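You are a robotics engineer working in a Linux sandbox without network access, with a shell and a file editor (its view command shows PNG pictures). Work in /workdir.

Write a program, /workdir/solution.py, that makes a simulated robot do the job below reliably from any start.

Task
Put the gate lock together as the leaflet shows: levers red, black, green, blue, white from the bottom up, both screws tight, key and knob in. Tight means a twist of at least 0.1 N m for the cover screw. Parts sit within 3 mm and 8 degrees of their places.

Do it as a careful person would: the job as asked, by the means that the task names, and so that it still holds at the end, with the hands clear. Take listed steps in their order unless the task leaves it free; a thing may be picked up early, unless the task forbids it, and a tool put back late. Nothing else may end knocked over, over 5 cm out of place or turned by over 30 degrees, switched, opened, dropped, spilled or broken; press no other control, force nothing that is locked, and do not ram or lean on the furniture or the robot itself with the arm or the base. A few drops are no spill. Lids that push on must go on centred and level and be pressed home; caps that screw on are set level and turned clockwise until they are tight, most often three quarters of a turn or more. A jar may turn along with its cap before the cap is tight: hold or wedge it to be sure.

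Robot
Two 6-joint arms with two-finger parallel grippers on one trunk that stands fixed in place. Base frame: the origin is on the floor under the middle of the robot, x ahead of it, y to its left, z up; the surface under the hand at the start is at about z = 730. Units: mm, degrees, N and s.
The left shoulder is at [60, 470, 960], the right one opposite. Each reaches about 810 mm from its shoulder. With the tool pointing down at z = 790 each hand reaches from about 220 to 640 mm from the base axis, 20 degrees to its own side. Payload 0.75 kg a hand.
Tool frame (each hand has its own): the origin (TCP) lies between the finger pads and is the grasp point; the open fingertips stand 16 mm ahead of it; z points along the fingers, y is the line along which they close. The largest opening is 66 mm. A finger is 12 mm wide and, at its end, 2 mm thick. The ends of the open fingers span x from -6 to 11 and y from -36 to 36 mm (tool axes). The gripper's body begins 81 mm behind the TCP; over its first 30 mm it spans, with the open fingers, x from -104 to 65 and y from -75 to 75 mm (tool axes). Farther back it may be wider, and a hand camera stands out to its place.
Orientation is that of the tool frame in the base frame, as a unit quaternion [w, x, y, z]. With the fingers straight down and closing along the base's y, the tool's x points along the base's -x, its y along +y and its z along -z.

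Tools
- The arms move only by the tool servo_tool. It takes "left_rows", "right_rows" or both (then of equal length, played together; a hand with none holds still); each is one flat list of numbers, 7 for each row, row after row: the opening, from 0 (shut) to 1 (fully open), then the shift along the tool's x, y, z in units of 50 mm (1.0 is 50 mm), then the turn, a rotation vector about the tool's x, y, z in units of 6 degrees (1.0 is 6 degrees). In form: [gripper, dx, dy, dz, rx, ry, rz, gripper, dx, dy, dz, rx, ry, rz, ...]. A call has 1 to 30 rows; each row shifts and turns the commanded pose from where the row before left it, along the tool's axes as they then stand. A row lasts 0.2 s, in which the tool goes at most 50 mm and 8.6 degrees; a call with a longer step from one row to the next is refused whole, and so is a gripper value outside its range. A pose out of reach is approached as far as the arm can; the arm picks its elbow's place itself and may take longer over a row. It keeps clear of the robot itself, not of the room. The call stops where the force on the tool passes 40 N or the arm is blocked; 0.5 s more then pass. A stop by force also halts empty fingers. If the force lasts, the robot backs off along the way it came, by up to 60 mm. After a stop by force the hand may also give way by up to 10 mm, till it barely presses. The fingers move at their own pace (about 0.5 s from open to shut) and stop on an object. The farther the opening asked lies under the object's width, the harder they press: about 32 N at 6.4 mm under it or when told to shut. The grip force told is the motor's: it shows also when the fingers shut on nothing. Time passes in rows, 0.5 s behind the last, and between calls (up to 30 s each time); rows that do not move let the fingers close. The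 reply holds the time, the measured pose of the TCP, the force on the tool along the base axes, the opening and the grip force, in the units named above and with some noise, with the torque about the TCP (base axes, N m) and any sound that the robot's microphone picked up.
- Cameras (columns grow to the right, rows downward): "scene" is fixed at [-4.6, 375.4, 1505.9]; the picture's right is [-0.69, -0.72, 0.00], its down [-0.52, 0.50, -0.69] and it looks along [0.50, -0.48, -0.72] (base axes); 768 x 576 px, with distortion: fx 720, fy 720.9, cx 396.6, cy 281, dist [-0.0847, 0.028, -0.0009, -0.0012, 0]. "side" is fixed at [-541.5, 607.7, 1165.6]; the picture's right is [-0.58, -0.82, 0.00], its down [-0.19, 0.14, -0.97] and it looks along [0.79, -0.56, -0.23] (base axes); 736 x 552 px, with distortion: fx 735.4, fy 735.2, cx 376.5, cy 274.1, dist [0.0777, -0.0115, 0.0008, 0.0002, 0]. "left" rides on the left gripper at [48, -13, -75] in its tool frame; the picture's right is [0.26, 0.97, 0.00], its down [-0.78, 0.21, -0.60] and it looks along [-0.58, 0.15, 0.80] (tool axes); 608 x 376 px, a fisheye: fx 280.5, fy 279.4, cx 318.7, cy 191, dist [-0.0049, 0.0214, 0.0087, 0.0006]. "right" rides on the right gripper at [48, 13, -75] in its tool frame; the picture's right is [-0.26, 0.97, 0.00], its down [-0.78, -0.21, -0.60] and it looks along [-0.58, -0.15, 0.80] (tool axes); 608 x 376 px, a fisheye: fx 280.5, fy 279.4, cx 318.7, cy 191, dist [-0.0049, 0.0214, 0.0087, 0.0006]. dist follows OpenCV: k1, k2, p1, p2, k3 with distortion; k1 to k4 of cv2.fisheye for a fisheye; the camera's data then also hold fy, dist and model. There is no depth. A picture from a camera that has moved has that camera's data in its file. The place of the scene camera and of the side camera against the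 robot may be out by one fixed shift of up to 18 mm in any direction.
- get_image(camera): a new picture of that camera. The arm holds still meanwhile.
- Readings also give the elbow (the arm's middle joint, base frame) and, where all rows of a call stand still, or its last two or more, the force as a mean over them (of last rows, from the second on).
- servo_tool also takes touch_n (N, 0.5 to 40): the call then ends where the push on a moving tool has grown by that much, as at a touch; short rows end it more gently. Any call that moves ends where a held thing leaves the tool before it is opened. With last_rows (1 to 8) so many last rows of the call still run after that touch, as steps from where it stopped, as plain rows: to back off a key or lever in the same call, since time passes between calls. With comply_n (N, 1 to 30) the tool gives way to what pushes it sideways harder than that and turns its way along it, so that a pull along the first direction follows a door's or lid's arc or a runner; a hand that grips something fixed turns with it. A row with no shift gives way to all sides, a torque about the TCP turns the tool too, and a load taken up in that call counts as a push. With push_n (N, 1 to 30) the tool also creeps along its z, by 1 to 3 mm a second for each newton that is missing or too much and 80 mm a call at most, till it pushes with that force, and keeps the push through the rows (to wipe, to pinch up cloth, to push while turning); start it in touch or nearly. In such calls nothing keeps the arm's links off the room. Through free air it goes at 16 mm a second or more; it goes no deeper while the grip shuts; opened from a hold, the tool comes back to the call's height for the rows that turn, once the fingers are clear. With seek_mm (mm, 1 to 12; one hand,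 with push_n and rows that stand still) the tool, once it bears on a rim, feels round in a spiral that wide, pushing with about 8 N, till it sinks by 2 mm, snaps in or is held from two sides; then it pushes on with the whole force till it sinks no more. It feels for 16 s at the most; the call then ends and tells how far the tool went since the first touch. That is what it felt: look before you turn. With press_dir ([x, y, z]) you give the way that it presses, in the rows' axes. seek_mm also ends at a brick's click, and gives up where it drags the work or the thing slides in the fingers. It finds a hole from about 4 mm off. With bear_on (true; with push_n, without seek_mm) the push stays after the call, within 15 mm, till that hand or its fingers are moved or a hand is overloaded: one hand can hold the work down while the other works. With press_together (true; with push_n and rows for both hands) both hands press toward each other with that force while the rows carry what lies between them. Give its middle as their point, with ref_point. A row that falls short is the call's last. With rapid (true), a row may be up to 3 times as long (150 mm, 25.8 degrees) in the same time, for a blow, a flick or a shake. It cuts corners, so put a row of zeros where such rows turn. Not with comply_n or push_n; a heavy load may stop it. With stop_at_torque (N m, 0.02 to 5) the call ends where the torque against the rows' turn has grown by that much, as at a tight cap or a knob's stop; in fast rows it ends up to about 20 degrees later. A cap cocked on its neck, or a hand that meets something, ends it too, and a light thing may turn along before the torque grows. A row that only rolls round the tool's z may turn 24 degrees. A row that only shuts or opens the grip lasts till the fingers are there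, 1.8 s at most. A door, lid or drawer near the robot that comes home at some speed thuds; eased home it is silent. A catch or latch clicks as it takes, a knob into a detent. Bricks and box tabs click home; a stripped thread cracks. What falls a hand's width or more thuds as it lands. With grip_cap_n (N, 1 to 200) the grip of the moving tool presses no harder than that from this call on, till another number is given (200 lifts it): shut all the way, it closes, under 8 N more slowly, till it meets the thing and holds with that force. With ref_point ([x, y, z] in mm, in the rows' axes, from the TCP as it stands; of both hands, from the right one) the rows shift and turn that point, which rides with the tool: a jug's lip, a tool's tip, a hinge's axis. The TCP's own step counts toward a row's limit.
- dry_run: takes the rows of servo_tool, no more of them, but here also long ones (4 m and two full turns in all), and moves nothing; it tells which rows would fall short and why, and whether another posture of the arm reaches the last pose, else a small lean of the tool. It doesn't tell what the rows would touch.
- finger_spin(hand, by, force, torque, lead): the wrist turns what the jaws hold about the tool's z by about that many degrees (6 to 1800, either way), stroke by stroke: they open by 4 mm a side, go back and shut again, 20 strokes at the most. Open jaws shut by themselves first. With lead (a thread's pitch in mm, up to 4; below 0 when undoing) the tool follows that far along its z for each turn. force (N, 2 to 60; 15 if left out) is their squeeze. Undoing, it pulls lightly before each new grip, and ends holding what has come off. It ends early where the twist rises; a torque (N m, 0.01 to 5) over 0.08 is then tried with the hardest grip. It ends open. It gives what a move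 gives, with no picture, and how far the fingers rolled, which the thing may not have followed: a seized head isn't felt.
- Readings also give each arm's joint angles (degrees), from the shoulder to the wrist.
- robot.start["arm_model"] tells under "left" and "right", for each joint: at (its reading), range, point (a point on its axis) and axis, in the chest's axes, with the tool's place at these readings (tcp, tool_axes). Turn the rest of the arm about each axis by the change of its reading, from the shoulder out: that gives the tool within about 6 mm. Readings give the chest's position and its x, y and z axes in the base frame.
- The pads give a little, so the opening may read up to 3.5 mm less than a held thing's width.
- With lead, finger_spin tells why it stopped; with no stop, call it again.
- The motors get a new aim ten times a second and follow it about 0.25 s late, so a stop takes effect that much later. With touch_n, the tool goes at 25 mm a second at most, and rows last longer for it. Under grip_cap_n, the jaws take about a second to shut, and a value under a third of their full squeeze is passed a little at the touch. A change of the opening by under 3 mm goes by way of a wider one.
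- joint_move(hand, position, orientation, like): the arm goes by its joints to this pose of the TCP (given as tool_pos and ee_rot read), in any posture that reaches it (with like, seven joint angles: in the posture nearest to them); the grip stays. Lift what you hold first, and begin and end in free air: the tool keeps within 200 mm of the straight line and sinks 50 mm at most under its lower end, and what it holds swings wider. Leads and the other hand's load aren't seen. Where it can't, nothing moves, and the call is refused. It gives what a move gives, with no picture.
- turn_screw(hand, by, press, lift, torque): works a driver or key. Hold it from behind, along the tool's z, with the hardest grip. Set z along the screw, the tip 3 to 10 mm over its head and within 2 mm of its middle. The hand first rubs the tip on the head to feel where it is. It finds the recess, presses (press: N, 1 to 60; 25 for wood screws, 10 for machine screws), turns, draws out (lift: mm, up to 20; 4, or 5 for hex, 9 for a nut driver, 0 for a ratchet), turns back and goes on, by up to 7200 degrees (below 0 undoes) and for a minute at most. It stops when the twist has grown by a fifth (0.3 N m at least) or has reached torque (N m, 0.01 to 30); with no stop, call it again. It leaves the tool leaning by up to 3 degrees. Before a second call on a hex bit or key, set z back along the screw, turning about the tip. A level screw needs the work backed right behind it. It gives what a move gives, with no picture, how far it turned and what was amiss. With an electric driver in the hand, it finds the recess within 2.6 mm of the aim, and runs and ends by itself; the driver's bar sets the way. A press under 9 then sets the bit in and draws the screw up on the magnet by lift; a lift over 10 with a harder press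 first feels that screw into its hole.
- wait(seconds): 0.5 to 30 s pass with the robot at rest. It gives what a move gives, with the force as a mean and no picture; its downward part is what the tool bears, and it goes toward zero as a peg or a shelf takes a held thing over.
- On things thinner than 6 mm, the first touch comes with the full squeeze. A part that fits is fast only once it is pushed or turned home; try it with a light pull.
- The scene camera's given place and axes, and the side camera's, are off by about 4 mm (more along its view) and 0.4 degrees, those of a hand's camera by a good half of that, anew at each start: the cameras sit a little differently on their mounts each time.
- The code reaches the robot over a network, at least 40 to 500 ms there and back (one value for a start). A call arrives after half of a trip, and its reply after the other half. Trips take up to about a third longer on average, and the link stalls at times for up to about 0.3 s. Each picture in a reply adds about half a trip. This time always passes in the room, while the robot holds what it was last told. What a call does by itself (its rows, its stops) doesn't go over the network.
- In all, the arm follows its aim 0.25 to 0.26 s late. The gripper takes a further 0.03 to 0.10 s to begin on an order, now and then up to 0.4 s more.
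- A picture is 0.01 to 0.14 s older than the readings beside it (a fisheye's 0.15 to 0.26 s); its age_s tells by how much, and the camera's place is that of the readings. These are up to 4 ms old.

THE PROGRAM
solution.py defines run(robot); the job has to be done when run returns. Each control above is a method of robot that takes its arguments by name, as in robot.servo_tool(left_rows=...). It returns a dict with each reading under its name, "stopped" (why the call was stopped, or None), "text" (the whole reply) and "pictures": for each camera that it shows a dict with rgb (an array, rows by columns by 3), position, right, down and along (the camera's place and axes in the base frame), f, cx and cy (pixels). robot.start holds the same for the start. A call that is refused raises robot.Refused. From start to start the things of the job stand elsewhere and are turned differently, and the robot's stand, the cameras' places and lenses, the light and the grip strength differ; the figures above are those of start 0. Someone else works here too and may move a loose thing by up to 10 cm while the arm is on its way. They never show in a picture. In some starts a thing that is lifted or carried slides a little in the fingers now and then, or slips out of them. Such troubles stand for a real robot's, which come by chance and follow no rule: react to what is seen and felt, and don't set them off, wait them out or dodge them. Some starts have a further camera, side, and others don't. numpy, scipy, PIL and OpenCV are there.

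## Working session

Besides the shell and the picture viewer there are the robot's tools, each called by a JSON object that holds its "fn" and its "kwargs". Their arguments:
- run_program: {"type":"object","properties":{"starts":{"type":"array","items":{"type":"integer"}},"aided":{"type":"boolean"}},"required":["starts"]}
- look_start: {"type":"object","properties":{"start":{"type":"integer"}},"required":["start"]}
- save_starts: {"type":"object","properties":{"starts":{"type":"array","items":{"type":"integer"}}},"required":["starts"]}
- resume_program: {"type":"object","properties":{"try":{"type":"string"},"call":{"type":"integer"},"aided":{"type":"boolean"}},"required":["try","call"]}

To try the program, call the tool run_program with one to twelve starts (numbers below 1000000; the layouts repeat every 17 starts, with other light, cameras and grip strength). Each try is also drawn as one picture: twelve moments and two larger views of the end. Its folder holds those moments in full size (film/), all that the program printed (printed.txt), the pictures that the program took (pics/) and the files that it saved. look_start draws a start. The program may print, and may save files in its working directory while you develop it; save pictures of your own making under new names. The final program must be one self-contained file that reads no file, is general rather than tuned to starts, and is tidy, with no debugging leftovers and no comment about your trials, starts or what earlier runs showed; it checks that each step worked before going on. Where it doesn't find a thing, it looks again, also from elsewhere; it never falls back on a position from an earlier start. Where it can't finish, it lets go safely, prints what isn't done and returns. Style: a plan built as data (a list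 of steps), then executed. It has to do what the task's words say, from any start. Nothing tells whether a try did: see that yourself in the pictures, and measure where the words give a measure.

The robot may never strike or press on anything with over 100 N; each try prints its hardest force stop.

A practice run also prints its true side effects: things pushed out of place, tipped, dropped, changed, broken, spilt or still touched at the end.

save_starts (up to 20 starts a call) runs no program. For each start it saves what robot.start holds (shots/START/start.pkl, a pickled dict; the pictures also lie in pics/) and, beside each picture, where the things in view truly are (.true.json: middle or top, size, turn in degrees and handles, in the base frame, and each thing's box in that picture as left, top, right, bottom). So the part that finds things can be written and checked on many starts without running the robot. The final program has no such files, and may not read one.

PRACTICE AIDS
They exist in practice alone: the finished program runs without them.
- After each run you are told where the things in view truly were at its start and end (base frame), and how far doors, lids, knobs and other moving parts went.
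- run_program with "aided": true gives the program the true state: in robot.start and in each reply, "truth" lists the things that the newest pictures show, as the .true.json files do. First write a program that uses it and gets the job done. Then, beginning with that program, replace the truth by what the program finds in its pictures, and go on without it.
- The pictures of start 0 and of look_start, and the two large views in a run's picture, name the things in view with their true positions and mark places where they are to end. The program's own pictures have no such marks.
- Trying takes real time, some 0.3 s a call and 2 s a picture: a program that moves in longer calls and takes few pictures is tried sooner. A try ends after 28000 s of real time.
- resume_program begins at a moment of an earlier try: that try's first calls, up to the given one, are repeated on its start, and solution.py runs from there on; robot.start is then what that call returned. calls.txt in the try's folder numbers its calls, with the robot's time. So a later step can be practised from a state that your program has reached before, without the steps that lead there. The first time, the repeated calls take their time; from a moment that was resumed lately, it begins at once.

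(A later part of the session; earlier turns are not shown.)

```bash
cd /workdir; cat src/90_plan*; cat dev/harness.py; cat build.py; cat dev/lg.sh
```

```text
# ---------------------------------------------------------------- the steps

@dataclass
class Survey:
    """Look over the table, calibrate the cameras and the arms, and find the things."""

    def __str__(self):
        return "find the parts"

    def run(self, hands):
        pictures = [arm.first_picture for arm in hands.scene.arms]
        for arm in hands.scene.arms:
            pictures += hands.overview(arm)
            own = [picture for picture in pictures if picture.arm is arm]
            seat_camera(arm, own)
            for picture in own:
                picture.update()
            arm.table_colour = table_colour(own)
        hands.scene.find_all(pictures)


@dataclass
class Insert:
    """Set a part into its seat, given in the axes of the case or the cover."""
    part: str
    base: str
    seat: np.ndarray
    entry: float                # how far above the seat it first meets what guides it
    drop: float = 0.0           # how far above the seat it is let go
    exact: float = 0.0          # where nothing guides it along x: how far off it may be let go
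    square: float = 0.0         # how far above the seat it meets a square hole
    NUDGES = (0, 0), (0, 0), (0.6, 0), (-0.6, 0), (0, 0.6), (0, -0.6)

    def __str__(self):
        return f"put the {self.part} in"

    def run(self, hands):
        base, thing = hands.locate(self.base), hands.scene.things[self.part]
        move = hands.fetch(self.part, raised(base.pose @ self.seat, self.drop))
        arm, seat = move.arm, inv(base.pose) @ raised(move.goal, -self.drop)

        def hand_at(height, nudge=(0, 0)):
            """The hand's pose when the part is so far above its seat."""
            return base.pose @ shift(*nudge, height) @ seat @ inv(thing.local)

        glide = Glide(arm, hand_at(self.entry), thing.local)
        self.arrive(hands, glide, base, hand_at)
        for nudge in self.NUDGES:
            self.line_up(hands, glide, base, functools.partial(hand_at, self.entry - 2, nudge))
            if self.push_home(hands, arm, hand_at(self.drop, nudge)):
                break
            hands.lift(arm, arm.offset_to(hand_at(self.entry + 19))[2])
        else:
            raise Setback(f"the {self.part} won't go in")
        self.adjust(hands, glide, base, functools.partial(hand_at, self.drop))
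        hands.let_go(arm, base.pose @ seat, base)
        self.confirm(hands, arm, base, thing, seat)
        base.fitted.append(thing)

    def aim(self, hands, arm, base):
        hands.expect(base, hands.look_at_held(arm))

    def arrive(self, hands, glide, base, hand_at):
        hands.travel(glide.arm, glide.above(hand_at(self.entry), 26))
        self.aim(hands, glide.arm, base)

    def line_up(self, hands, glide, base, goal):
        """Glide down to where the part just enters."""
        hands.approach(glide, goal(), [15])
        self.aim(hands, glide.arm, base)
        hands.approach(glide, goal(), (10, 5))
        if np.linalg.norm(glide.offset(goal())[:2]) > 1:
            hands.approach(glide, goal(), (15, 10, 5))
        hands.check(glide.arm.line(goal(), free=False))

    def push_home(self, hands, arm, goal):
        left = hands.lower(arm, goal)
        for degrees in (6, -6, 12, -12, 18, -18, 24, -24, 30, -30, 36, -36, 42, -42) if self.square else ():
            if abs(left - self.square) > 3:
                break
            turned = swung(goal, (goal @ arm.held.local)[:3, 3], degrees)
            hands.check(arm.line(raised(turned, left + 3), free=False))
            left = hands.lower(arm, turned)
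        return left < 2.2

    def adjust(self, hands, glide, base, goal):
        for _ in range(5 if self.exact else 0):
            self.aim(hands, glide.arm, base)
            if abs(glide.offset(goal()) @ base.pose[:3, 0]) < self.exact:
                return
            for height in (11, 7, 3.5, 0):
                hands.check(glide.arm.line(glide.above(goal(), height), free=False))

    def confirm(self, hands, arm, base, thing, seat):
        picture = arm.look()
        hands.expect(base, picture)
        hands.scene.see_seated(thing, picture)
        off = untwist(inv(seat) @ thing.local)
        if np.linalg.norm(off[:3]) > 3 or np.linalg.norm(off[3:5 if len(thing.turns) > 1 else 6]) > 8:
            raise Setback(f"the {self.part} isn't in its place")


@dataclass
class Close(Insert):
    """Set the cover on. It hides the case, which is therefore measured from beside it."""

    def aim(self, hands, arm, base):
        hands.scene.see(base, hands.look_at_held(arm), (0.7, 0.7, 0.1, 0.1, 0.1, 0.2))

    def arrive(self, hands, glide, base, hand_at):
        hands.travel(glide.arm, hands.planner.peek(glide.arm, hand_at(self.entry + 30), base))
        hands.expect(base, hands.look_at_held(glide.arm))
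        hands.travel(glide.arm, glide.above(hand_at(self.entry), 24))

    def confirm(self, hands, arm, case, cover, seat):
        """From now on the cover is what is seen of the lock."""
        hands.expect(cover, arm.look(), (1, 1, 1, 1, 1, 1))
        cover.put(cover.pose)
        case.holder, case.local, case.landmark = cover, inv(seat), None
        cover.rests, cover.wobble, cover.home = (seat,), 0, cover.pose
        cover.landmark = Landmark(level(cover.pose, TABLE + seat[2, 3]))


@dataclass
class DrawNear:
    """Slide the case a little toward a shoulder, so that a hand can stand upright over each screw."""
    holes: tuple
    limit: float = 44

    def __str__(self):
        return "draw the case nearer"

    def run(self, hands):
        case, cover = hands.locate("case"), hands.locate("cover")
        carrier = min(SHOULDERS, key=lambda hand: reach(hand, cover.pose[:3, 3]))

        def cost(step):
            holes = apply(case.pose, [(x, y, 0) for x, y in self.holes]) + step
            farthest = max(min(reach(hand, hole) for hand in SHOULDERS) for hole in holes)
            return max(farthest, 605) + 0.3 * max(reach(carrier, apply(case.pose, (-18, 32, 0)) + step), 550)

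        step = hands.planner.slide(case, cost, self.limit)
        if cost(np.zeros(3)) - cost(step) < 8:
            return
        pull = unit(step) @ case.pose[:3, :3]
        moves = [Move(arm, grasp, case.pose, None, cost - 0.5 * unit(grasp.pose[:2, 3]) @ pull[:2] * 60, True)
                 for (arm, grasp), (cost, _) in hands.planner.holds(case, case.pose).items()]
        if moves:
            move = min(moves, key=lambda move: move.cost)
            hands.take_hold(case, move)
            hands.drag(move.arm, step)
            hands.let_go(move.arm, level(case.pose, TABLE))
            hands.expect(case, move.arm.look(), (4, 4, 0.3, 0.3, 0.3, 6))
            case.landmark = Landmark(level(case.pose, TABLE))


@dataclass
class Tighten:
    """Turn a screw down with the fingers: by long rolls of the wrist, then by short strokes till it is tight."""
    part: str
    THREAD, ROLL, OPEN, TIGHT = 2160, 300, 21, 0.1

    def __str__(self):
        return f"tighten the {self.part}"

    def run(self, hands):
        cover, screw = hands.locate("cover"), hands.scene.things[self.part]
        hole = (*screw.local[:2, 3], 4)
        arm, lean = hands.planner.stance(apply(cover.pose, hole))

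        def stance(roll, aside):
            """The fingertips just over the cover, with the screw so far aside from the wrist's axis."""
            head = apply(cover.pose, hole) + UP * lean / 10
            return (shift(*head) @ turn("z", bearing(arm.hand, head)) @ turn("y", -lean) @ DOWN
                    @ turn("z", roll) @ shift(-aside, 0, -16))

        arm.opening = self.OPEN
        hands.travel(arm, raised(stance(0, 0), 25))
        while screw.turned + self.ROLL < self.THREAD:
            self.pinch(hands, arm, cover, functools.partial(stance, -self.ROLL / 2, 0))
            hands.check(arm.roll(self.ROLL))
            screw.turned += self.ROLL
            self.release(hands, arm)
        tight = 0
        for _ in range(20):
            self.pinch(hands, arm, cover, functools.partial(stance, -20, 2))
            tight += self.stroke(hands, arm) > self.TIGHT
            self.release(hands, arm)
            if tight == 4:
                screw.local = shift(*hole[:2], -16.9)
                return hands.lift(arm, 25)
        raise Setback(f"the {self.part} doesn't come tight")

    def pinch(self, hands, arm, cover, stance):
        hands.check(arm.roll(arm.joints(stance())[5] - arm.q[5]))
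        hands.expect(cover, arm.look())
        glide = Glide(arm, stance())
        hands.approach(glide, stance(), (13, 8.5, 4))
        hands.check(arm.line(stance(), free=False))
        arm.grip(0)
        if not grips(arm, 11):
            raise Setback(f"the fingers missed the {self.part}")

    @staticmethod
    def stroke(hands, arm):
        """Roll on till the screw holds against it. Returns the twist."""
        for degrees in (10, 18, 18, 18, 18):
            hands.check(arm.roll(degrees, pace=5 if degrees == 10 else 18))
            if arm.twist > 0.08:
                break
        return arm.twist

    def release(self, hands, arm):
        arm.grip(self.OPEN)
        hands.check(arm.line(raised(arm.pose, 17)))


@dataclass
class Withdraw:
    """Put down what is still held, and take the hands away."""

    def __str__(self):
        return "take the hands clear"

    def run(self, hands):
        for arm in hands.scene.arms:
            move = arm.held and hands.planner.move_aside(arm.held)
            if move:
                hands.put_down(arm.held, move)
        for arm in hands.scene.arms:
            hands.park(arm)


# ---------------------------------------------------------------- the plan

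SCREW_HOLES = {"first screw": (-68, 43), "second screw": (66, -43)}

PLAN = [
    Survey(),
    Insert("bolt", "case", shift(30.1, -2, 4), 33, exact=0.6),
    Insert("ring", "case", shift(2, -36, 4), 23, drop=5),
    *(Insert(colour + " lever", "case", shift(-40, -2, 8 + 4 * k) @ turn("z", 1), 29 - 4 * k, drop=1.5)
      for k, colour in enumerate(LEVERS)),
    Insert("latch", "case", shift(28.8, 44.8, 4), 25, drop=9, exact=0.8),
    Insert("follower", "case", shift(-18, 32, 4), 4.5),
    DrawNear(tuple(SCREW_HOLES.values())),
    Close("cover", "case", shift(0, 0, 29.4), 8),
    *(step for name, hole in SCREW_HOLES.items()
      for step in (Insert(name, "cover", shift(*hole, -10.4), 13), Tighten(name))),
    Insert("key", "cover", shift(2, -36, -16), 19),
    Insert("knob", "cover", shift(-18, 32, -18), 31, square=17),
]
ATTEMPTS = 5


def carry_out(step, hands):
    for _ in range(ATTEMPTS):
        try:
            step.run(hands)
            return True
        except (Setback, hands.robot.Refused) as setback:
            print(f"{step}: {setback}")
            hands.recover()
    return False


def run(robot):
    hands = Hands(robot)
    for number, step in enumerate(PLAN):
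        if not carry_out(step, hands):
            print("Not done:", "; ".join(map(str, PLAN[number:])))
            break
    carry_out(Withdraw(), hands)
import pickle, sys, types, time, os, io, traceback
np.set_printoptions(precision=2,suppress=True,linewidth=200)
LOG=[]; STATE={'calls':0}
_m=types.ModuleType('solmod'); sys.modules['solmod']=_m
for _k,_v in list(globals().items()):
    if isinstance(_v,type) and _v.__module__==__name__:
        _v.__module__='solmod'; setattr(_m,_k,_v)
DBG=open('dbg.txt','w')
def dbg(*a): print(*a,file=DBG,flush=True)
class Proxy:
    def __init__(s,r): s.r=r; s.start=r.start; s.Refused=r.Refused; s.truth={}; s.note(r.start); s.t=r.start.get('time',0)
    def note(s,r):
        t=r.get('truth')
        if t is None: return
        s.last=t['things'] if isinstance(t,dict) else t
        for x in s.last:
            k=x['name']
            if k=='cover screw': k=next(n for n in ('cover screw','cover screw2','x') if n=='x' or n not in s.truth or np.linalg.norm(np.array(s.truth[n]['centre'])-x['centre'])<5)
            o=s.truth.get(k)
            if o and k!='x' and np.linalg.norm(np.array(o['centre'])-x['centre'])>4 and k not in STATE.get('own',k): dbg('  MOVED',k,o['centre'],x['centre'],o['yaw'],x['yaw'])
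            s.truth[k]=x
    def __getattr__(s,n):
        def f(**k):
            r=getattr(s.r,n)(**k); STATE['calls']+=1; s.t=r.get('time',s.t)
            if n=='get_image': s.note(r)
            if n not in('get_image','servo_tool') or r.get('stopped') or 'sound' in r.get('text',''):
                dbg('  !!',n,STATE['calls'],r.get('stopped'),[l for l in r.get('text','').split('\n') if not l.startswith(('left_','right_','chest','time'))])
            return r
        return f
def shape_name(sh):
    for k,v in globals().items():
        if v is sh: return k
    return next((t.name for t in HANDS.scene.things.values() if t.shape is sh),'?')
_search=Guess.search
def search(self,pictures,*a,**k):
    if 'keep' in k: return _search(self,pictures,*a,**k)
    f=_search(self,pictures,*a,**k)
    if len(pictures)==1 and STATE.get('log'):
        p=pictures[0]; n=shape_name(self.shape)
        LOG.append(dict(call=STATE['calls'],name=n,rgb=p.rgb,pose=p.pose,tool=p.tool,width=p.width,hand=p.arm.hand,guess=self.pose,pivot=self.pivot,sigma=self.sigma,solids=[(shape_name(a),b) for a,b in self.solids],fit=f.pose,score=f.score))
        dbg(f'   #{len(LOG)-1} c{STATE["calls"]} {n} {f.score:.2f}/{f.support:.0f}',untwist(inv(self.pivot)@f.pose@inv(self.pose)@self.pivot))
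    return f
Guess.search=search
def wrap(cls,name,after):
    g=getattr(cls,name)
    def f(self,*a,**k):
        r=g(self,*a,**k); after(self,r,*a,**k); return r
    setattr(cls,name,f)
wrap(Hands,'lower',lambda s,r,arm,goal,*a,**k:dbg('  lower',-arm.offset_to(goal),arm.force))
wrap(Hands,'approach',lambda s,r,g,goal,hs:dbg('  approach',hs[-1],-g.offset(goal)-hs[-1]*UP,untwist(inv(g.above(goal,hs[-1]))@g.arm.pose)[3:]))
wrap(Insert,'line_up',lambda s,r,h,g,b,goal:dbg('  lineup',-g.offset(goal()),g.arm.force,g.arm.q.round()))
wrap(Insert,'aim',lambda s,r,h,arm,b:dbg('  aim',untwist(inv(s.seat)@inv(b.pose)@arm.held.pose)))
wrap(Insert,'adjust',lambda s,r,h,g,b,goal:s.exact and dbg('  adjusted',-g.offset(goal())@b.pose[:3,:3]))
wrap(Hands,'reach_for',lambda s,r,t,m:dbg('  reach',-m.arm.offset_to(t.pose@m.grasp.pose)))
wrap(Planner,'next_move',lambda s,m,t,g:dbg('  move',m and f'{m.arm.hand} lean {angle(m.grasp.pose[:3,2],-UP):.0f} w {m.grasp.width:.0f} cost {m.cost:.1f} {m.final} {m.start[:3,3]} {m.goal[:3,3]}'))
wrap(Arm,'grip',lambda s,r,o:dbg('  grip',s.hand,round(o,1),'->',s.width,s.reply[s.hand+'_finger_force']))
def checkpoint(k):
    sc=HANDS.scene
    def ref(x): return x and (x.hand if isinstance(x,Arm) else x.name)
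    st=dict(calls=STATE['calls'],arms={h:{a:v for a,v in vars(x).items() if a not in('robot','held','first_picture')}|{'reply':None} for h,x in HANDS.arms.items()},
        things={n:(ref(t.holder),{a:getattr(t,a) for a in('local','landmark','last_seen','home','turned')}|({'rests':t.rests,'wobble':t.wobble} if n=='cover' else {})) for n,t in sc.things.items()},
        sight=[(a.hand,*r) for a,*r in sc.calibration.sightings],cov=sc.calibration.covariance,extra={a:v for a,v in vars(sc).items() if a not in('arms','things','calibration','pictures')})
    import gzip; pickle.dump(st,gzip.open(f'ck{k}.pkl','wb',1))
def restore(path):
    import gzip; st=pickle.load(gzip.open(path,'rb')); sc=HANDS.scene; STATE['calls']=st['calls']
    for h,d in st['arms'].items(): vars(HANDS.arms[h]).update(d)
    for n,(holder,d) in st['things'].items():
        t=sc.things[n]; vars(t).update(d); t.holder=holder and (HANDS.arms.get(holder) or sc.things[holder])
        if holder in('case','cover') and n!='case': sc.things[holder].fitted.append(t)
        if holder in HANDS.arms: HANDS.arms[holder].held=t
    sc.calibration.sightings=[(HANDS.arms[h],*r) for h,*r in st['sight']]; sc.calibration.covariance=st['cov']; vars(sc).update(st['extra'])
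def truth_poses(T):
    out={}
    M={'lock case':('case',(0,0)),'dead bolt':('bolt',(0,0)),'bevelled latch':('latch',(0,-6)),'brass ward ring':('ring',(0,0)),
       'brass follower':('follower',(-2.7,0)),'lock cover plate':('cover',(0,0)),'gate key':('key',(0,0)),'brass door knob':('knob',(0,0)),
       'cover screw':('first screw',(0,0)),'cover screw2':('second screw',(0,0))}
    for c in LEVERS: M[c+'-marked lock lever']=(c+' lever',(27.5,-LEVERS[c][0]/2))
    for k,(n,o) in M.items():
        if k in T:
            t=T[k]; z=t['foot_top_z'][0] if n!='cover' else t['centre'][2]-7
            out[n]=shift(*t['centre'][:2],z)@turn('z',t['yaw'])@shift(-o[0],-o[1])
    return out
def begin(robot,resume=None):
    global HANDS,ROBOT
    ROBOT=Proxy(robot)
    if resume: ROBOT.start=pickle.load(open(os.path.dirname(resume)+'/start.pkl','rb'))
    pickle.dump(ROBOT.start,open('start.pkl','wb'))
    HANDS=Hands(ROBOT)
    if resume: restore(resume)
    return HANDS
def finish():
    pickle.dump(LOG,open('fits.pkl','wb')); print('cpu',round(time.process_time()))
CALLS=[]
_send=Arm.send
def send(self,aims,rest=0,**o):
    a0,q0,t0=self.aim.copy(),self.q.copy(),self.robot.t
    r=_send(self,aims,rest,**o)
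    CALLS.append(dict(call=STATE['calls'],hand=self.hand,aim0=a0,q0=q0,aims=np.array(aims),rest=rest,q=self.q.copy(),t0=t0,t=self.robot.t,force=self.force,held=self.held and self.held.name,stopped=r,pose=self.pose,tag=STATE.get('tag'),lagstate=self.lag.state.copy(),direction=self.direction.copy(),torque=self.reply[self.hand+'_wrist_torque']))
    return r
Arm.send=send
_finish=finish
def finish(): pickle.dump(CALLS,open('calls.pkl','wb')); _finish()

_stroke=Tighten.stroke
def stroke(h,arm):
    r=_stroke(h,arm); dbg('  twist',round(r,3),round(arm.q[5]),arm.force,[(x['centre'],x['yaw']) for x in ROBOT.last if x['name'] in('cover screw','lock case') and x['centre'][2]>745]); return r
Tighten.stroke=staticmethod(stroke)
wrap(Scene,'see_seated',lambda s,r,t,p:dbg('  seated',t.name,r,untwist(t.local)))
wrap(Hands,'drag',lambda s,r,arm,step:dbg('  drag',step,arm.pose[:3,3],arm.force))
wrap(Scene,'find',lambda s,r,t,*a:STATE.get('log') and dbg('  find',t.name,r,r and untwist(t.pose)))
wrap(Scene,'see_turn',lambda s,r,t,p:dbg('  turn',round(heading(t.pose))))
wrap(Planner,'stance',lambda s,r,h:dbg('  stance',r[0].hand,r[1],round(reach(r[0].hand,h))))
def true_seat(step):
    '''true pose of the part against its seat, if the newest picture shows both'''
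    name=getattr(step,'part',None); now={}
    for x in getattr(ROBOT,'last',[]): now.setdefault(x['name'],x)
    T=truth_poses(ROBOT.truth)
    if name is None or 'case' not in T: return ''
    if 'screw' in name: return [np.round([*apply(inv(T['case']),x['centre']),x['yaw']],1) for x in ROBOT.last if x['name']=='cover screw' and x['centre'][2]>745]
    if name not in T: return '?'
    return untwist(inv(T['case']@(shift(z=29.4) if step.base=='cover' else frame())@step.seat)@T[name])[[0,1,2,5]].round(1)
TRUE={'bolt':'dead bolt','latch':'bevelled latch','ring':'brass ward ring','follower':'brass follower','cover':'lock cover plate','key':'gate key','knob':'brass door knob'}
RESUME=None; STEPS=None
def main(robot):
    H=begin(robot,RESUME)
    for k in STEPS or range(len(PLAN)):
        st=PLAN[k]; checkpoint(k); dbg('STEP',k,st,'call',STATE['calls'],'t',H.robot.t); part=getattr(st,'part','')
        STATE['own']=(TRUE.get(part),part.replace(' lever','-marked lock lever'))
        STATE['log']=k>0; c=STATE['calls']; ok=carry_out(st,H)
        r=true_seat(st); dbg('  TRUE',k,part,r)
        if not ok: print('FAILED',k,'from call',c); break
    checkpoint(99); print('end',STATE['calls'],H.robot.t)
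    carry_out(Withdraw(),H)
_recover=Hands.recover
def recover(s): dbg('  SETBACK',STATE['calls'],sys.exc_info()[1]); _recover(s)
Hands.recover=recover

def run(robot):
    try: main(robot)
    except Setback as e: print('setback',e)
    except Exception: print(traceback.format_exc())
    finish()
import sys,glob
src=''.join(open(f).read() for f in sorted(glob.glob('/workdir/src/*.py')))
open('/workdir/dev/lock.py','w').write(src)
if sys.argv[1:]==['final']: open('/workdir/solution.py','w').write(src)
elif sys.argv[1:]:
    extra=open('/workdir/dev/harness.py').read()+open(sys.argv[1]).read()+'\n'+'\n'.join(sys.argv[2:])+'\n'
    open('/workdir/solution.py','w').write(src+'\n\n'+extra)
#!/bin/bash
# lg.sh RUN from_step to_step [pattern]
awk -v a=$2 -v b=$3 '/^STEP/{s=$2} s>=a&&s<=b' runs/$1*/dbg.txt | grep -E "${4:-STEP|TRUE|SETBACK|MOVED lock case|!!|move|find|drag|stance|twists|turn|lower|seek|seated}" | sed -e 's/  */ /g; s/\[ /[/g; s/ \]/]/g' | cut -c1-170
```

```bash
cd /workdir; dev/lg.sh 043_start18 11 15 "STEP|TRUE|SETBACK|MOVED|!!|move|find|drag|stance|twist|turn|lower|seated|lineup|adjusted|aim|reach|grip|#|approach" | head -230; cat runs/043_start18/printed.txt | tail -40
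```

```text
STEP 11 put the cover in call 249 t 347.9
 move right lean 14 w 32 cost 5.6 True [516.14 -304.86 744.52] [408.4 -61.41 759.65]
 #152 c252 COVER 0.73/863 [-1.64 -0.1 -0.12 1.27 -0.78 0.21]
 #153 c252 COVER 0.73/862 [-1.63 -0.1 -0.11 1.27 -0.78 0.22]
 approach 5 [-0.05 -0.22 -0.1] [-0.06 0.09 -0.19]
 lower [-0.01 -0.8 0.83] [-3.5 -1. 0.2]
 reach [-0.01 -0.8 0.83]
 grip right 0 -> 31.0 32.9
 #154 c259 COVER 0.61/502 [-1.59 -0.27 -0.33 0.39 -0.07 0.39]
 #155 c259 COVER 0.61/501 [-1.6 -0.27 -0.32 0.38 -0.07 0.39]
 move right lean 14 w 32 cost 4.3 True [515.29 -303.83 787.52] [408.4 -61.41 759.65]
 #156 c261 COVER 0.61/496 [-1.57 -0.3 -0.26 0.37 0.15 0.47]
 #157 c261 COVER 0.63/501 [-0.98 0.18 -1.75 -1.59 0.49 1.07]
 #158 c261 CASE 0.67/700 [-0.15 1.21 -1.3 1.46 -2.3 -1.11]
 #159 c261 CASE 0.67/701 [-0.07 1.18 -1.28 1.47 -2.29 -1.08]
 approach 15 [-2.28 2.16 -0.23] [0.01 -0.04 0.02]
 #160 c264 COVER 0.62/501 [-1.56 -0.27 -0.31 0.5 0.08 0.3]
 #161 c264 COVER 0.62/504 [-1.57 -0.28 -0.27 0.49 0.08 0.32]
 #162 c264 CASE 0.00/0 [-0.12 -0.16 -0.49 -0. -0. 0.]
 #163 c264 CASE 0.00/0 [-0.12 -0.16 -0.49 -0. -0. 0.]
 approach 5 [-0.4 2.19 0.51] [-0.01 -0.05 0.14]
 approach 5 [-0.86 1.71 -0.37] [0.1 -0.12 0.06]
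 lineup [0.59 2.21 3.34] [-5.8 -5.5 1.2] [44. 56. 53. 13. 70. -86.]
 lower [1.12 0.99 10.06] [-3. -4.5 5.1]
 approach 15 [-1.54 -2.99 -11.48] [-1.32 0.02 0.4]
 #164 c276 COVER 0.64/533 [-1.37 -0.24 -1.06 0.97 -2.4 0.48]
 #165 c276 COVER 0.65/535 [-1.37 -0.24 -1.07 1. -2.39 0.53]
 #166 c276 CASE 0.00/0 [-0.12 -0.16 -0.49 -0. -0. 0.]
 #167 c276 CASE 0.00/0 [-0.12 -0.16 -0.49 -0. -0. 0.]
 approach 5 [-0.09 2.86 5.47] [0.77 0.29 -0.16]
 approach 5 [0.45 2.42 3.62] [0.49 -0.05 -0.42]
 lineup [-0.38 2.9 4.43] [-4.4 -4.5 -1.9] [45. 56. 51. 11. 71. -84.]
 lower [0.95 2.06 11.21] [-2.1 -0.3 1.2]
 approach 15 [-3.04 -1.04 -14.52] [-1.77 0.02 0.77]
 #168 c288 COVER 0.61/499 [-0.84 -0.03 -2.71 -0.34 -2.3 -0.59]
 #169 c288 COVER 0.60/471 [-1.72 -0.18 -0.87 0.95 -2.83 2.65]
 #170 c288 CASE 0.77/112 [3.54 -0.68 -0.68 -0.49 -0.1 -0.62]
 #171 c288 CASE 0.87/104 [4.19 -1.76 -0.57 -0.01 -0.03 -2.39]
 approach 5 [-2.23 1.32 -1.96] [-0.6 0.43 -0.12]
 approach 5 [-1.6 1.07 -2.91] [-1.2 -0.33 0.07]
 lineup [-1.53 1.09 1.99] [-5.6 -9.1 31.] [44. 56. 54. 11. 69. -83.]
 lower [-0.04 -1.31 8.99] [-7.6 -10.9 32.9]
 approach 15 [-3.57 -1.07 -11.85] [-1.68 0.05 0.37]
 #172 c300 COVER 0.64/506 [-1.6 -0.12 -1.99 0.66 -2.85 1.54]
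 #173 c300 COVER 0.62/508 [-1.56 -0.08 -2.13 -0.04 -3.05 0.32]
 #174 c300 CASE 0.15/49 [2.29 1.24 -1.63 0.09 -0.25 -0.17]
 #175 c300 CASE 0.97/44 [32.66 -1.37 -1.82 -0. -0.1 -0.38]
 approach 5 [-2.54 2.2 -1.26] [-0.61 0.1 -0.32]
 approach 5 [-2.07 1.67 -3.28] [-0.64 0.4 0.19]
 lineup [-1.33 2.23 1.44] [-9.9 -10.5 9.7] [45. 57. 51. 10. 72. -84.]
 lower [0.1 -0.61 8.5] [-3.6 -5. 15.7]
 approach 15 [-3.69 -0.6 -10.39] [-1.57 0.45 0.33]
 #176 c312 COVER 0.64/514 [-1.72 -0.12 -2.1 0.82 -5.95 2.56]
 #177 c312 COVER 0.64/513 [-1.74 -0.13 -2.07 0.98 -5.94 2.84]
 #178 c312 CASE 0.15/45 [-0.36 1.67 -1.48 0.08 -0.15 -0.16]
 #179 c312 CASE 0.96/63 [27.11 -7.98 -1.41 -0.09 0.02 -0.68]
 approach 5 [-3.49 10.3 0.85] [-0.06 -0.05 -0.09]
 approach 5 [-3.12 12.8 0.09] [0.57 -0.04 -0.23]
 lineup [-1.69 14.24 5.04] [-6.7 -6.9 12.6] [45. 52. 60. 8. 67. -84.]
 lower [1.5 3.31 14.66] [-3.9 -2.3 7.3]
 approach 15 [-3.03 11.94 -0.34] [0.64 -0.08 -0.28]
 #180 c323 COVER 0.63/503 [-0.14 0.06 -0.15 -0.81 -1.12 -1.26]
 #181 c323 COVER 0.61/481 [-0.68 0. 1.37 -0.03 -0.85 1.34]
 #182 c323 CASE 0.84/32 [-1.05 -3.36 -3.78 -0.19 -0.11 0.17]
 #183 c323 CASE 0.91/52 [-1.09 -1.82 -3.53 -0.01 -0.01 3.77]
 approach 5 [-3.11 11.13 0.1] [0.37 0.01 0.21]
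 approach 5 [-4.22 12.5 0.09] [0.38 -0.18 0.08]
 lineup [-2.47 14.64 4.89] [-8. -7.4 16.8] [46. 51. 62. 7. 66. -85.]
 lower [1.56 4.29 14.47] [-3.4 -1.7 16.7]
 SETBACK 332 the cover won't go in
 grip left 30.6 -> 30.4 0.0
 move right lean 7 w 32 cost 1.3 False [400.44 -76.83 815.82] [295. -325. 730.]
 #184 c336 COVER 0.61/494 [-0.42 -0.04 0.77 0.22 -1.56 2.09]
 #185 c336 COVER 0.62/498 [0.04 0.03 -0.59 -0.29 -1.79 0.]
 approach 6 [1.24 -1.4 -0.24] [-0.39 0.04 -0.28]
 lower [0.78 -0.32 0.81] [-3.4 -5.1 21.]
 grip right 37 -> 37.2 0.0
 move right lean 28 w 32 cost 5.9 True [295.78 -325.33 730.] [402.82 -91.76 757.98]
 #186 c345 COVER 0.71/832 [1.57 -0.04 0.83 1.55 -0.88 0.45]
 #187 c345 COVER 0.71/832 [1.57 -0.04 0.83 1.55 -0.88 0.45]
 approach 5 [-1.33 -0.17 -1.34] [-0.21 -0.22 0.1]
 lower [-0.2 0.11 -0.8] [-0.8 -1.1 5.8]
 reach [-0.2 0.11 -0.8]
 grip right 0 -> 31.5 32.7
 #188 c352 COVER 0.64/617 [-1.39 -0.18 0.19 0.08 -0.24 -0.47]
 #189 c352 COVER 0.64/616 [-1.41 -0.19 0.21 0.07 -0.25 -0.48]
 move right lean 28 w 32 cost 1.8 True [297.58 -326.72 777.07] [402.82 -91.76 757.98]
 #190 c354 COVER 0.59/491 [-1.41 -0.28 -0.05 2.46 -8.99 0.3]
 #191 c354 COVER 0.58/489 [-1.43 -0.29 -0.02 2.47 -9.02 0.33]
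 #192 c354 CASE 0.13/113 [-1.57 6.17 -4.73 0.55 -0.2 1.36]
 #193 c354 CASE 0.14/149 [-1.53 -6.04 -3.9 0.26 -0.19 -6.29]
 SETBACK 354 the case isn't where it was
 #194 c362 CASE 0.80/1535 [-1.6 1.59 -0.39 -0.14 0.07 -2.17]
 #195 c362 CASE 0.75/1330 [1.11 -2.24 0.32 0.32 0.1 0.07]
 #196 c362 CASE 0.83/1223 [-0.32 -0.88 0.36 -0.19 0.26 -0.12]
 find case True [408.68 -60.89 730. 0. 0. -84.]
 move right lean 19 w 32 cost 4.8 True [324.44 -459.43 905.38] [408.68 -60.89 759.4]
 #197 c365 COVER 0.61/521 [-0.27 -0. 0.65 1.27 -6.11 1.56]
 #198 c365 COVER 0.61/515 [-0.28 -0.01 0.66 1.28 -6.15 1.56]
 #199 c365 CASE 0.74/817 [0.12 0.47 -0.36 0.3 0.03 0.21]
 #200 c365 CASE 0.74/817 [0.12 0.47 -0.35 0.3 0.03 0.21]
 approach 15 [-0.98 0.49 0.31] [-0.32 -0.01 0.06]
 #201 c368 COVER 0.64/549 [0.03 -0.06 0. 0.23 -0.01 0.1]
 #202 c368 COVER 0.64/549 [0.03 -0.06 -0. 0.23 -0.01 0.09]
 #203 c368 CASE 0.00/0 [0. 0. 0. 0. 0. 0.]
 #204 c368 CASE 0.00/0 [0. 0. 0. 0. 0. 0.]
 approach 5 [-0.66 0.21 1.11] [-0.32 0.1 -0.24]
 lineup [-0.82 1.16 1.3] [-4.6 -4.5 -2.8] [43. 59. 46. 14. 77. -89.]
 lower [-0.12 1.14 2.89] [-6.7 -4.3 4.5]
 approach 15 [-3.01 -3.28 -12.72] [-1.85 -0.12 0.42]
 #205 c378 COVER 0.66/546 [-0.1 -0.01 -0.23 -1.04 -1.15 0.47]
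 #206 c378 COVER 0.66/547 [-0.11 -0.01 -0.22 -1.05 -1.16 0.47]
 #207 c378 CASE 0.79/92 [-1.01 -0.7 -0.31 -0.01 -0.07 0.35]
 #208 c378 CASE 0.81/96 [0.73 -0.65 -0.58 -0.02 -0.12 0.39]
 approach 5 [-1.81 -1.57 1.64] [-0.39 0.31 -0.16]
 approach 5 [1.16 -0.01 -9.6] [-0.68 -0.18 0.33]
 lineup [-0.7 -1.4 -3.53] [4. 5.2 -7.5] [44. 59. 48. 13. 75. -89.]
 lower [0.41 -0.68 1.64] [-6.7 -6.5 22.9]
 grip right 37 -> 37.1 0.1
 #209 c390 COVER 0.66/611 [2.16 -1.14 1. 0.63 -0.62 0.]
 #210 c390 COVER 0.72/662 [2.52 -0.89 1.73 1.31 -0.46 -0.48]
 TRUE 11 cover [0.9 -1.1 0.6 0.]
STEP 12 put the first screw in call 390 t 532.1
 move left lean 14 w 11 cost 1.4 True [267.77 35.47 730.] [443.81 9.52 750.81]
 #211 c393 SCREW 0.65/70 [-0.37 -1.09 -0.19 -0.06 -0.31 0.03]
 #212 c393 SCREW 0.65/70 [-0.39 -1.09 -0.18 -0.06 -0.3 0.13]
 approach 5 [0.16 0.92 0.18] [0.09 0.07 -0.07]
 lower [-0.46 0.61 -0.47] [0. 0.4 1.]
 reach [-0.46 0.61 -0.47]
 grip left 0 -> 9.6 33.1
 #213 c401 SCREW 0.79/87 [-1.74 0.23 1.19 -1.68 -1.59 0.53]
 #214 c401 SCREW 0.90/98 [-2.79 0.41 3.41 -2.07 -0.8 0.75]
 move left lean 14 w 11 cost 0.6 True [268.4 32.9 772.45] [443.81 9.52 750.81]
 #215 c403 SCREW 0.82/89 [0.14 0.03 -0.35 0.24 -0.32 -0.]
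 #216 c403 SCREW 0.83/90 [0.33 0. -0.71 0.35 -0.45 0.29]
 #217 c403 COVER 0.70/706 [0.38 -0.19 -0.54 -0.55 0.21 0.31]
 #218 c403 COVER 0.70/706 [0.38 -0.19 -0.55 -0.55 0.21 0.31]
 aim [-3.01 4.46 37.85 -0.95 -4.56 29.99]
 approach 15 [-3.73 -2.16 -0.06] [0.01 0.05 0.34]
 #219 c405 SCREW 0.77/80 [0. 0.09 0.1 0.12 -0.46 -0.09]
 #220 c405 SCREW 0.77/80 [-0. 0.1 0.13 0.11 -0.52 -0.34]
 #221 c405 COVER 0.71/664 [-1.01 0.25 -0.39 -0.63 -0.1 0.03]
 #222 c405 COVER 0.71/664 [-1.01 0.26 -0.4 -0.66 -0.09 0.03]
 aim [2.28 -4.13 26.84 -0.05 -2.56 29.91]
 approach 5 [0.32 0.66 0.91] [0.15 -0.02 0.03]
 lineup [-0.52 -0.34 0.81] [-3. 3. 0.2] [-51. 51. 60. -1. 54. 3.]
 lower [1.61 -2.59 8.19] [1.3 -0.7 6.1]
 approach 15 [-1.58 -0.26 -0.02] [-0.34 0.37 -0.15]
 #223 c414 SCREW 0.68/75 [0.03 0.05 -0.23 0.56 2. -0.15]
 #224 c414 SCREW 0.69/75 [0.08 0.14 -0.32 0.99 2.19 -0.29]
 #225 c414 COVER 0.73/680 [0.11 0.12 -0.15 -0.45 0.11 -0.01]
 #226 c414 COVER 0.73/682 [0.11 0.12 -0.14 -0.44 0.11 -0.]
 aim [-1.7 -2.46 26.4 -1.36 -0.03 30.15]
 approach 5 [-0.52 0.6 0.73] [0.1 -0.14 -0.22]
 lineup [1.41 -0.5 1.15] [-2.2 3. 1.8] [-50. 50. 64. -1. 50. 4.]
 lower [1.59 -0.84 0.93] [1.7 -2.9 2.7]
 grip left 16 -> 15.6 0.1
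 #227 c424 COVER 0.77/691 [0.87 -0.57 -0.33 0.27 0.11 0.05]
 #228 c424 COVER 0.74/680 [0.12 -0.28 -0.19 -0.17 0.02 0.1]
 #229 c424 SCREW 0.76/58 [-0.3 0.89 -0.07 -0.02 0.01 0.02]
 #230 c424 SCREW 0.63/42 [2.94 1.18 -6.16 -5.38 8.87 -0.5]
 seated first screw None [-68. 43. -10.4 -0. -0. 30.]
 TRUE 12 first screw [array([-67.8, 43.3, 31. , -94.])]
STEP 13 tighten the first screw call 424 t 574.8
 stance left 2 599
 #231 c427 COVER 0.77/738 [-1.44 -0.14 -0.17 0.52 0.1 0.19]
 #232 c427 COVER 0.77/738 [-1.44 -0.14 -0.17 0.52 0.1 0.19]
 approach 4 [0.74 -0.59 3.1] [0.35 0.38 -0.21]
 grip left 0 -> 9.9 32.6
 grip left 21 -> 20.5 0.1
 #233 c437 COVER 0.79/825 [-1. 0.88 1.21 0.64 0.16 -0.12]
 #234 c437 COVER 0.79/826 [-1. 0.88 1.22 0.64 0.16 -0.12]
 approach 4 [0.5 0.08 0.65] [0.05 0.25 0.03]
 grip left 0 -> 9.8 33.0
 grip left 21 -> 21.0 0.1
 #235 c447 COVER 0.71/755 [0.11 -0.25 -0.06 -0.18 -0.14 -0.18]
 #236 c447 COVER 0.71/757 [0.11 -0.26 -0.06 -0.18 -0.14 -0.19]
 approach 4 [1.02 0.46 0.09] [-0.03 -0.02 0.11]
 grip left 0 -> 9.5 32.8
 grip left 21 -> 20.5 0.2
 #237 c457 COVER 0.79/832 [-0.15 0.26 0.34 0.29 0.13 -0.04]
 #238 c457 COVER 0.75/793 [-0.12 0.16 0.14 0.15 0.04 -0.06]
 approach 4 [-0.47 2.64 -1.84] [-0.22 -0.43 0.02]
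 grip left 0 -> 9.5 33.1
 grip left 21 -> 20.9 0.9
 #239 c467 COVER 0.79/803 [0.07 0.32 0.13 0.02 0.02 -0.08]
 #240 c467 COVER 0.79/802 [0.07 0.31 0.12 0.01 0.02 -0.08]
 approach 4 [-0.53 0.85 -0.67] [0.11 -0.38 0.01]
 grip left 0 -> 9.2 33.3
 grip left 21 -> 21.2 0.0
 #241 c477 COVER 0.79/846 [-0.18 0.39 -0.24 -0.01 0.02 -0.22]
 #242 c477 COVER 0.80/848 [-0.18 0.39 -0.24 -0.01 0.02 -0.22]
 approach 4 [-0.44 -0.09 -0.84] [0.15 -0.08 -0.01]
 grip left 0 -> 9.0 32.7
 grip left 21 -> 20.8 0.1
 #243 c487 COVER 0.72/785 [0.47 -0.04 -0.67 -0.39 -0.26 0.05]
 #244 c487 COVER 0.72/788 [0.47 -0.06 -0.71 -0.4 -0.25 0.06]
 approach 4 [0.97 0.04 -0.27] [0.25 0.16 -0.03]
 grip left 0 -> 9.7 33.3
 grip left 21 -> 21.5 0.1
 #245 c497 COVER 0.71/583 [0.76 0.2 -1.18 -0.76 -0.02 -0.38]
 #246 c497 COVER 0.71/579 [0.76 0.19 -1.18 -0.75 -0.02 -0.38]
 approach 4 [0.74 0.63 2.96] [0.14 -0.11 0.25]
 grip left 0 -> 9.3 33.4
 twist 0.078 60 [-5.4 6.2 3.9] [([410.0, -63.0, 748.0], -85.0), ([447.0, 9.0, 755.0], -24.0)]
 grip left 21 -> 21.7 0.9
 #247 c511 COVER 0.70/601 [0.4 0.68 0.49 -0.11 -0.05 -0.08]
 #248 c511 COVER 0.70/603 [0.4 0.69 0.49 -0.11 -0.05 -0.08]
 approach 4 [0.25 -0.14 -0.17] [-0.06 -0.14 -0.16]
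 grip left 0 -> 9.0 32.8
 twist 0.105 -12 [-0.1 -1.6 5.5] [([410.0, -63.0, 748.0], -85.0), ([447.0, 9.0, 755.0], -100.0)]
 grip left 21 -> 21.0 0.1
 #249 c521 COVER 0.67/578 [-0.38 -0.24 -0.55 -0.03 0.04 -0.02]
 #250 c521 COVER 0.67/579 [-0.38 -0.24 -0.55 -0.03 0.04 -0.02]
 approach 4 [-0.13 0.04 -1.43] [-0.19 0.21 0.15]
 grip left 0 -> 9.8 32.3
 twist 0.14 -13 [-2.2 1.4 2.1] [([410.0, -63.0, 748.0], -85.0), ([447.0, 9.0, 755.0], -108.0)]
 grip left 21 -> 21.8 0.4
 #251 c531 COVER 0.70/561 [0.5 -0.39 0.43 -0.19 -0.1 0.03]
 #252 c531 COVER 0.70/560 [0.51 -0.4 0.44 -0.17 -0.09 0.04]
 approach 4 [-0.28 0.26 -1.09] [0.14 0.08 -0.01]
 grip left 0 -> 9.6 32.9
 twist 0.108 -13 [-0.4 0.3 4.1] [([410.0, -63.0, 748.0], -85.0), ([447.0, 9.0, 755.0], -109.0)]
 grip left 21 -> 21.1 0.4
 #253 c541 COVER 0.68/568 [-0.67 0.67 -0.35 0.26 0.08 -0.05]
 #254 c541 COVER 0.68/568 [-0.67 0.67 -0.35 0.26 0.08 -0.05]
 approach 4 [-0.57 -0.07 0.14] [0.09 -0.08 0.19]
 grip left 0 -> 9.4 33.4
 twist 0.095 -13 [-4.2 2.4 5.5] [([411.0, -63.0, 748.0], -85.0), ([447.0, 9.0, 755.0], -109.0)]
 grip left 21 -> 21.0 0.0
put the cover in: the cover won't go in
put the cover in: the case isn't where it was
tighten the second screw: the cover isn't where it was
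tighten the second screw: the fingers missed the second screw
tighten the second screw: the fingers missed the second screw
tighten the second screw: the fingers missed the second screw
tighten the second screw: the fingers missed the second screw
FAILED 15 from call 648
end 781 1049.6
cpu 129
```

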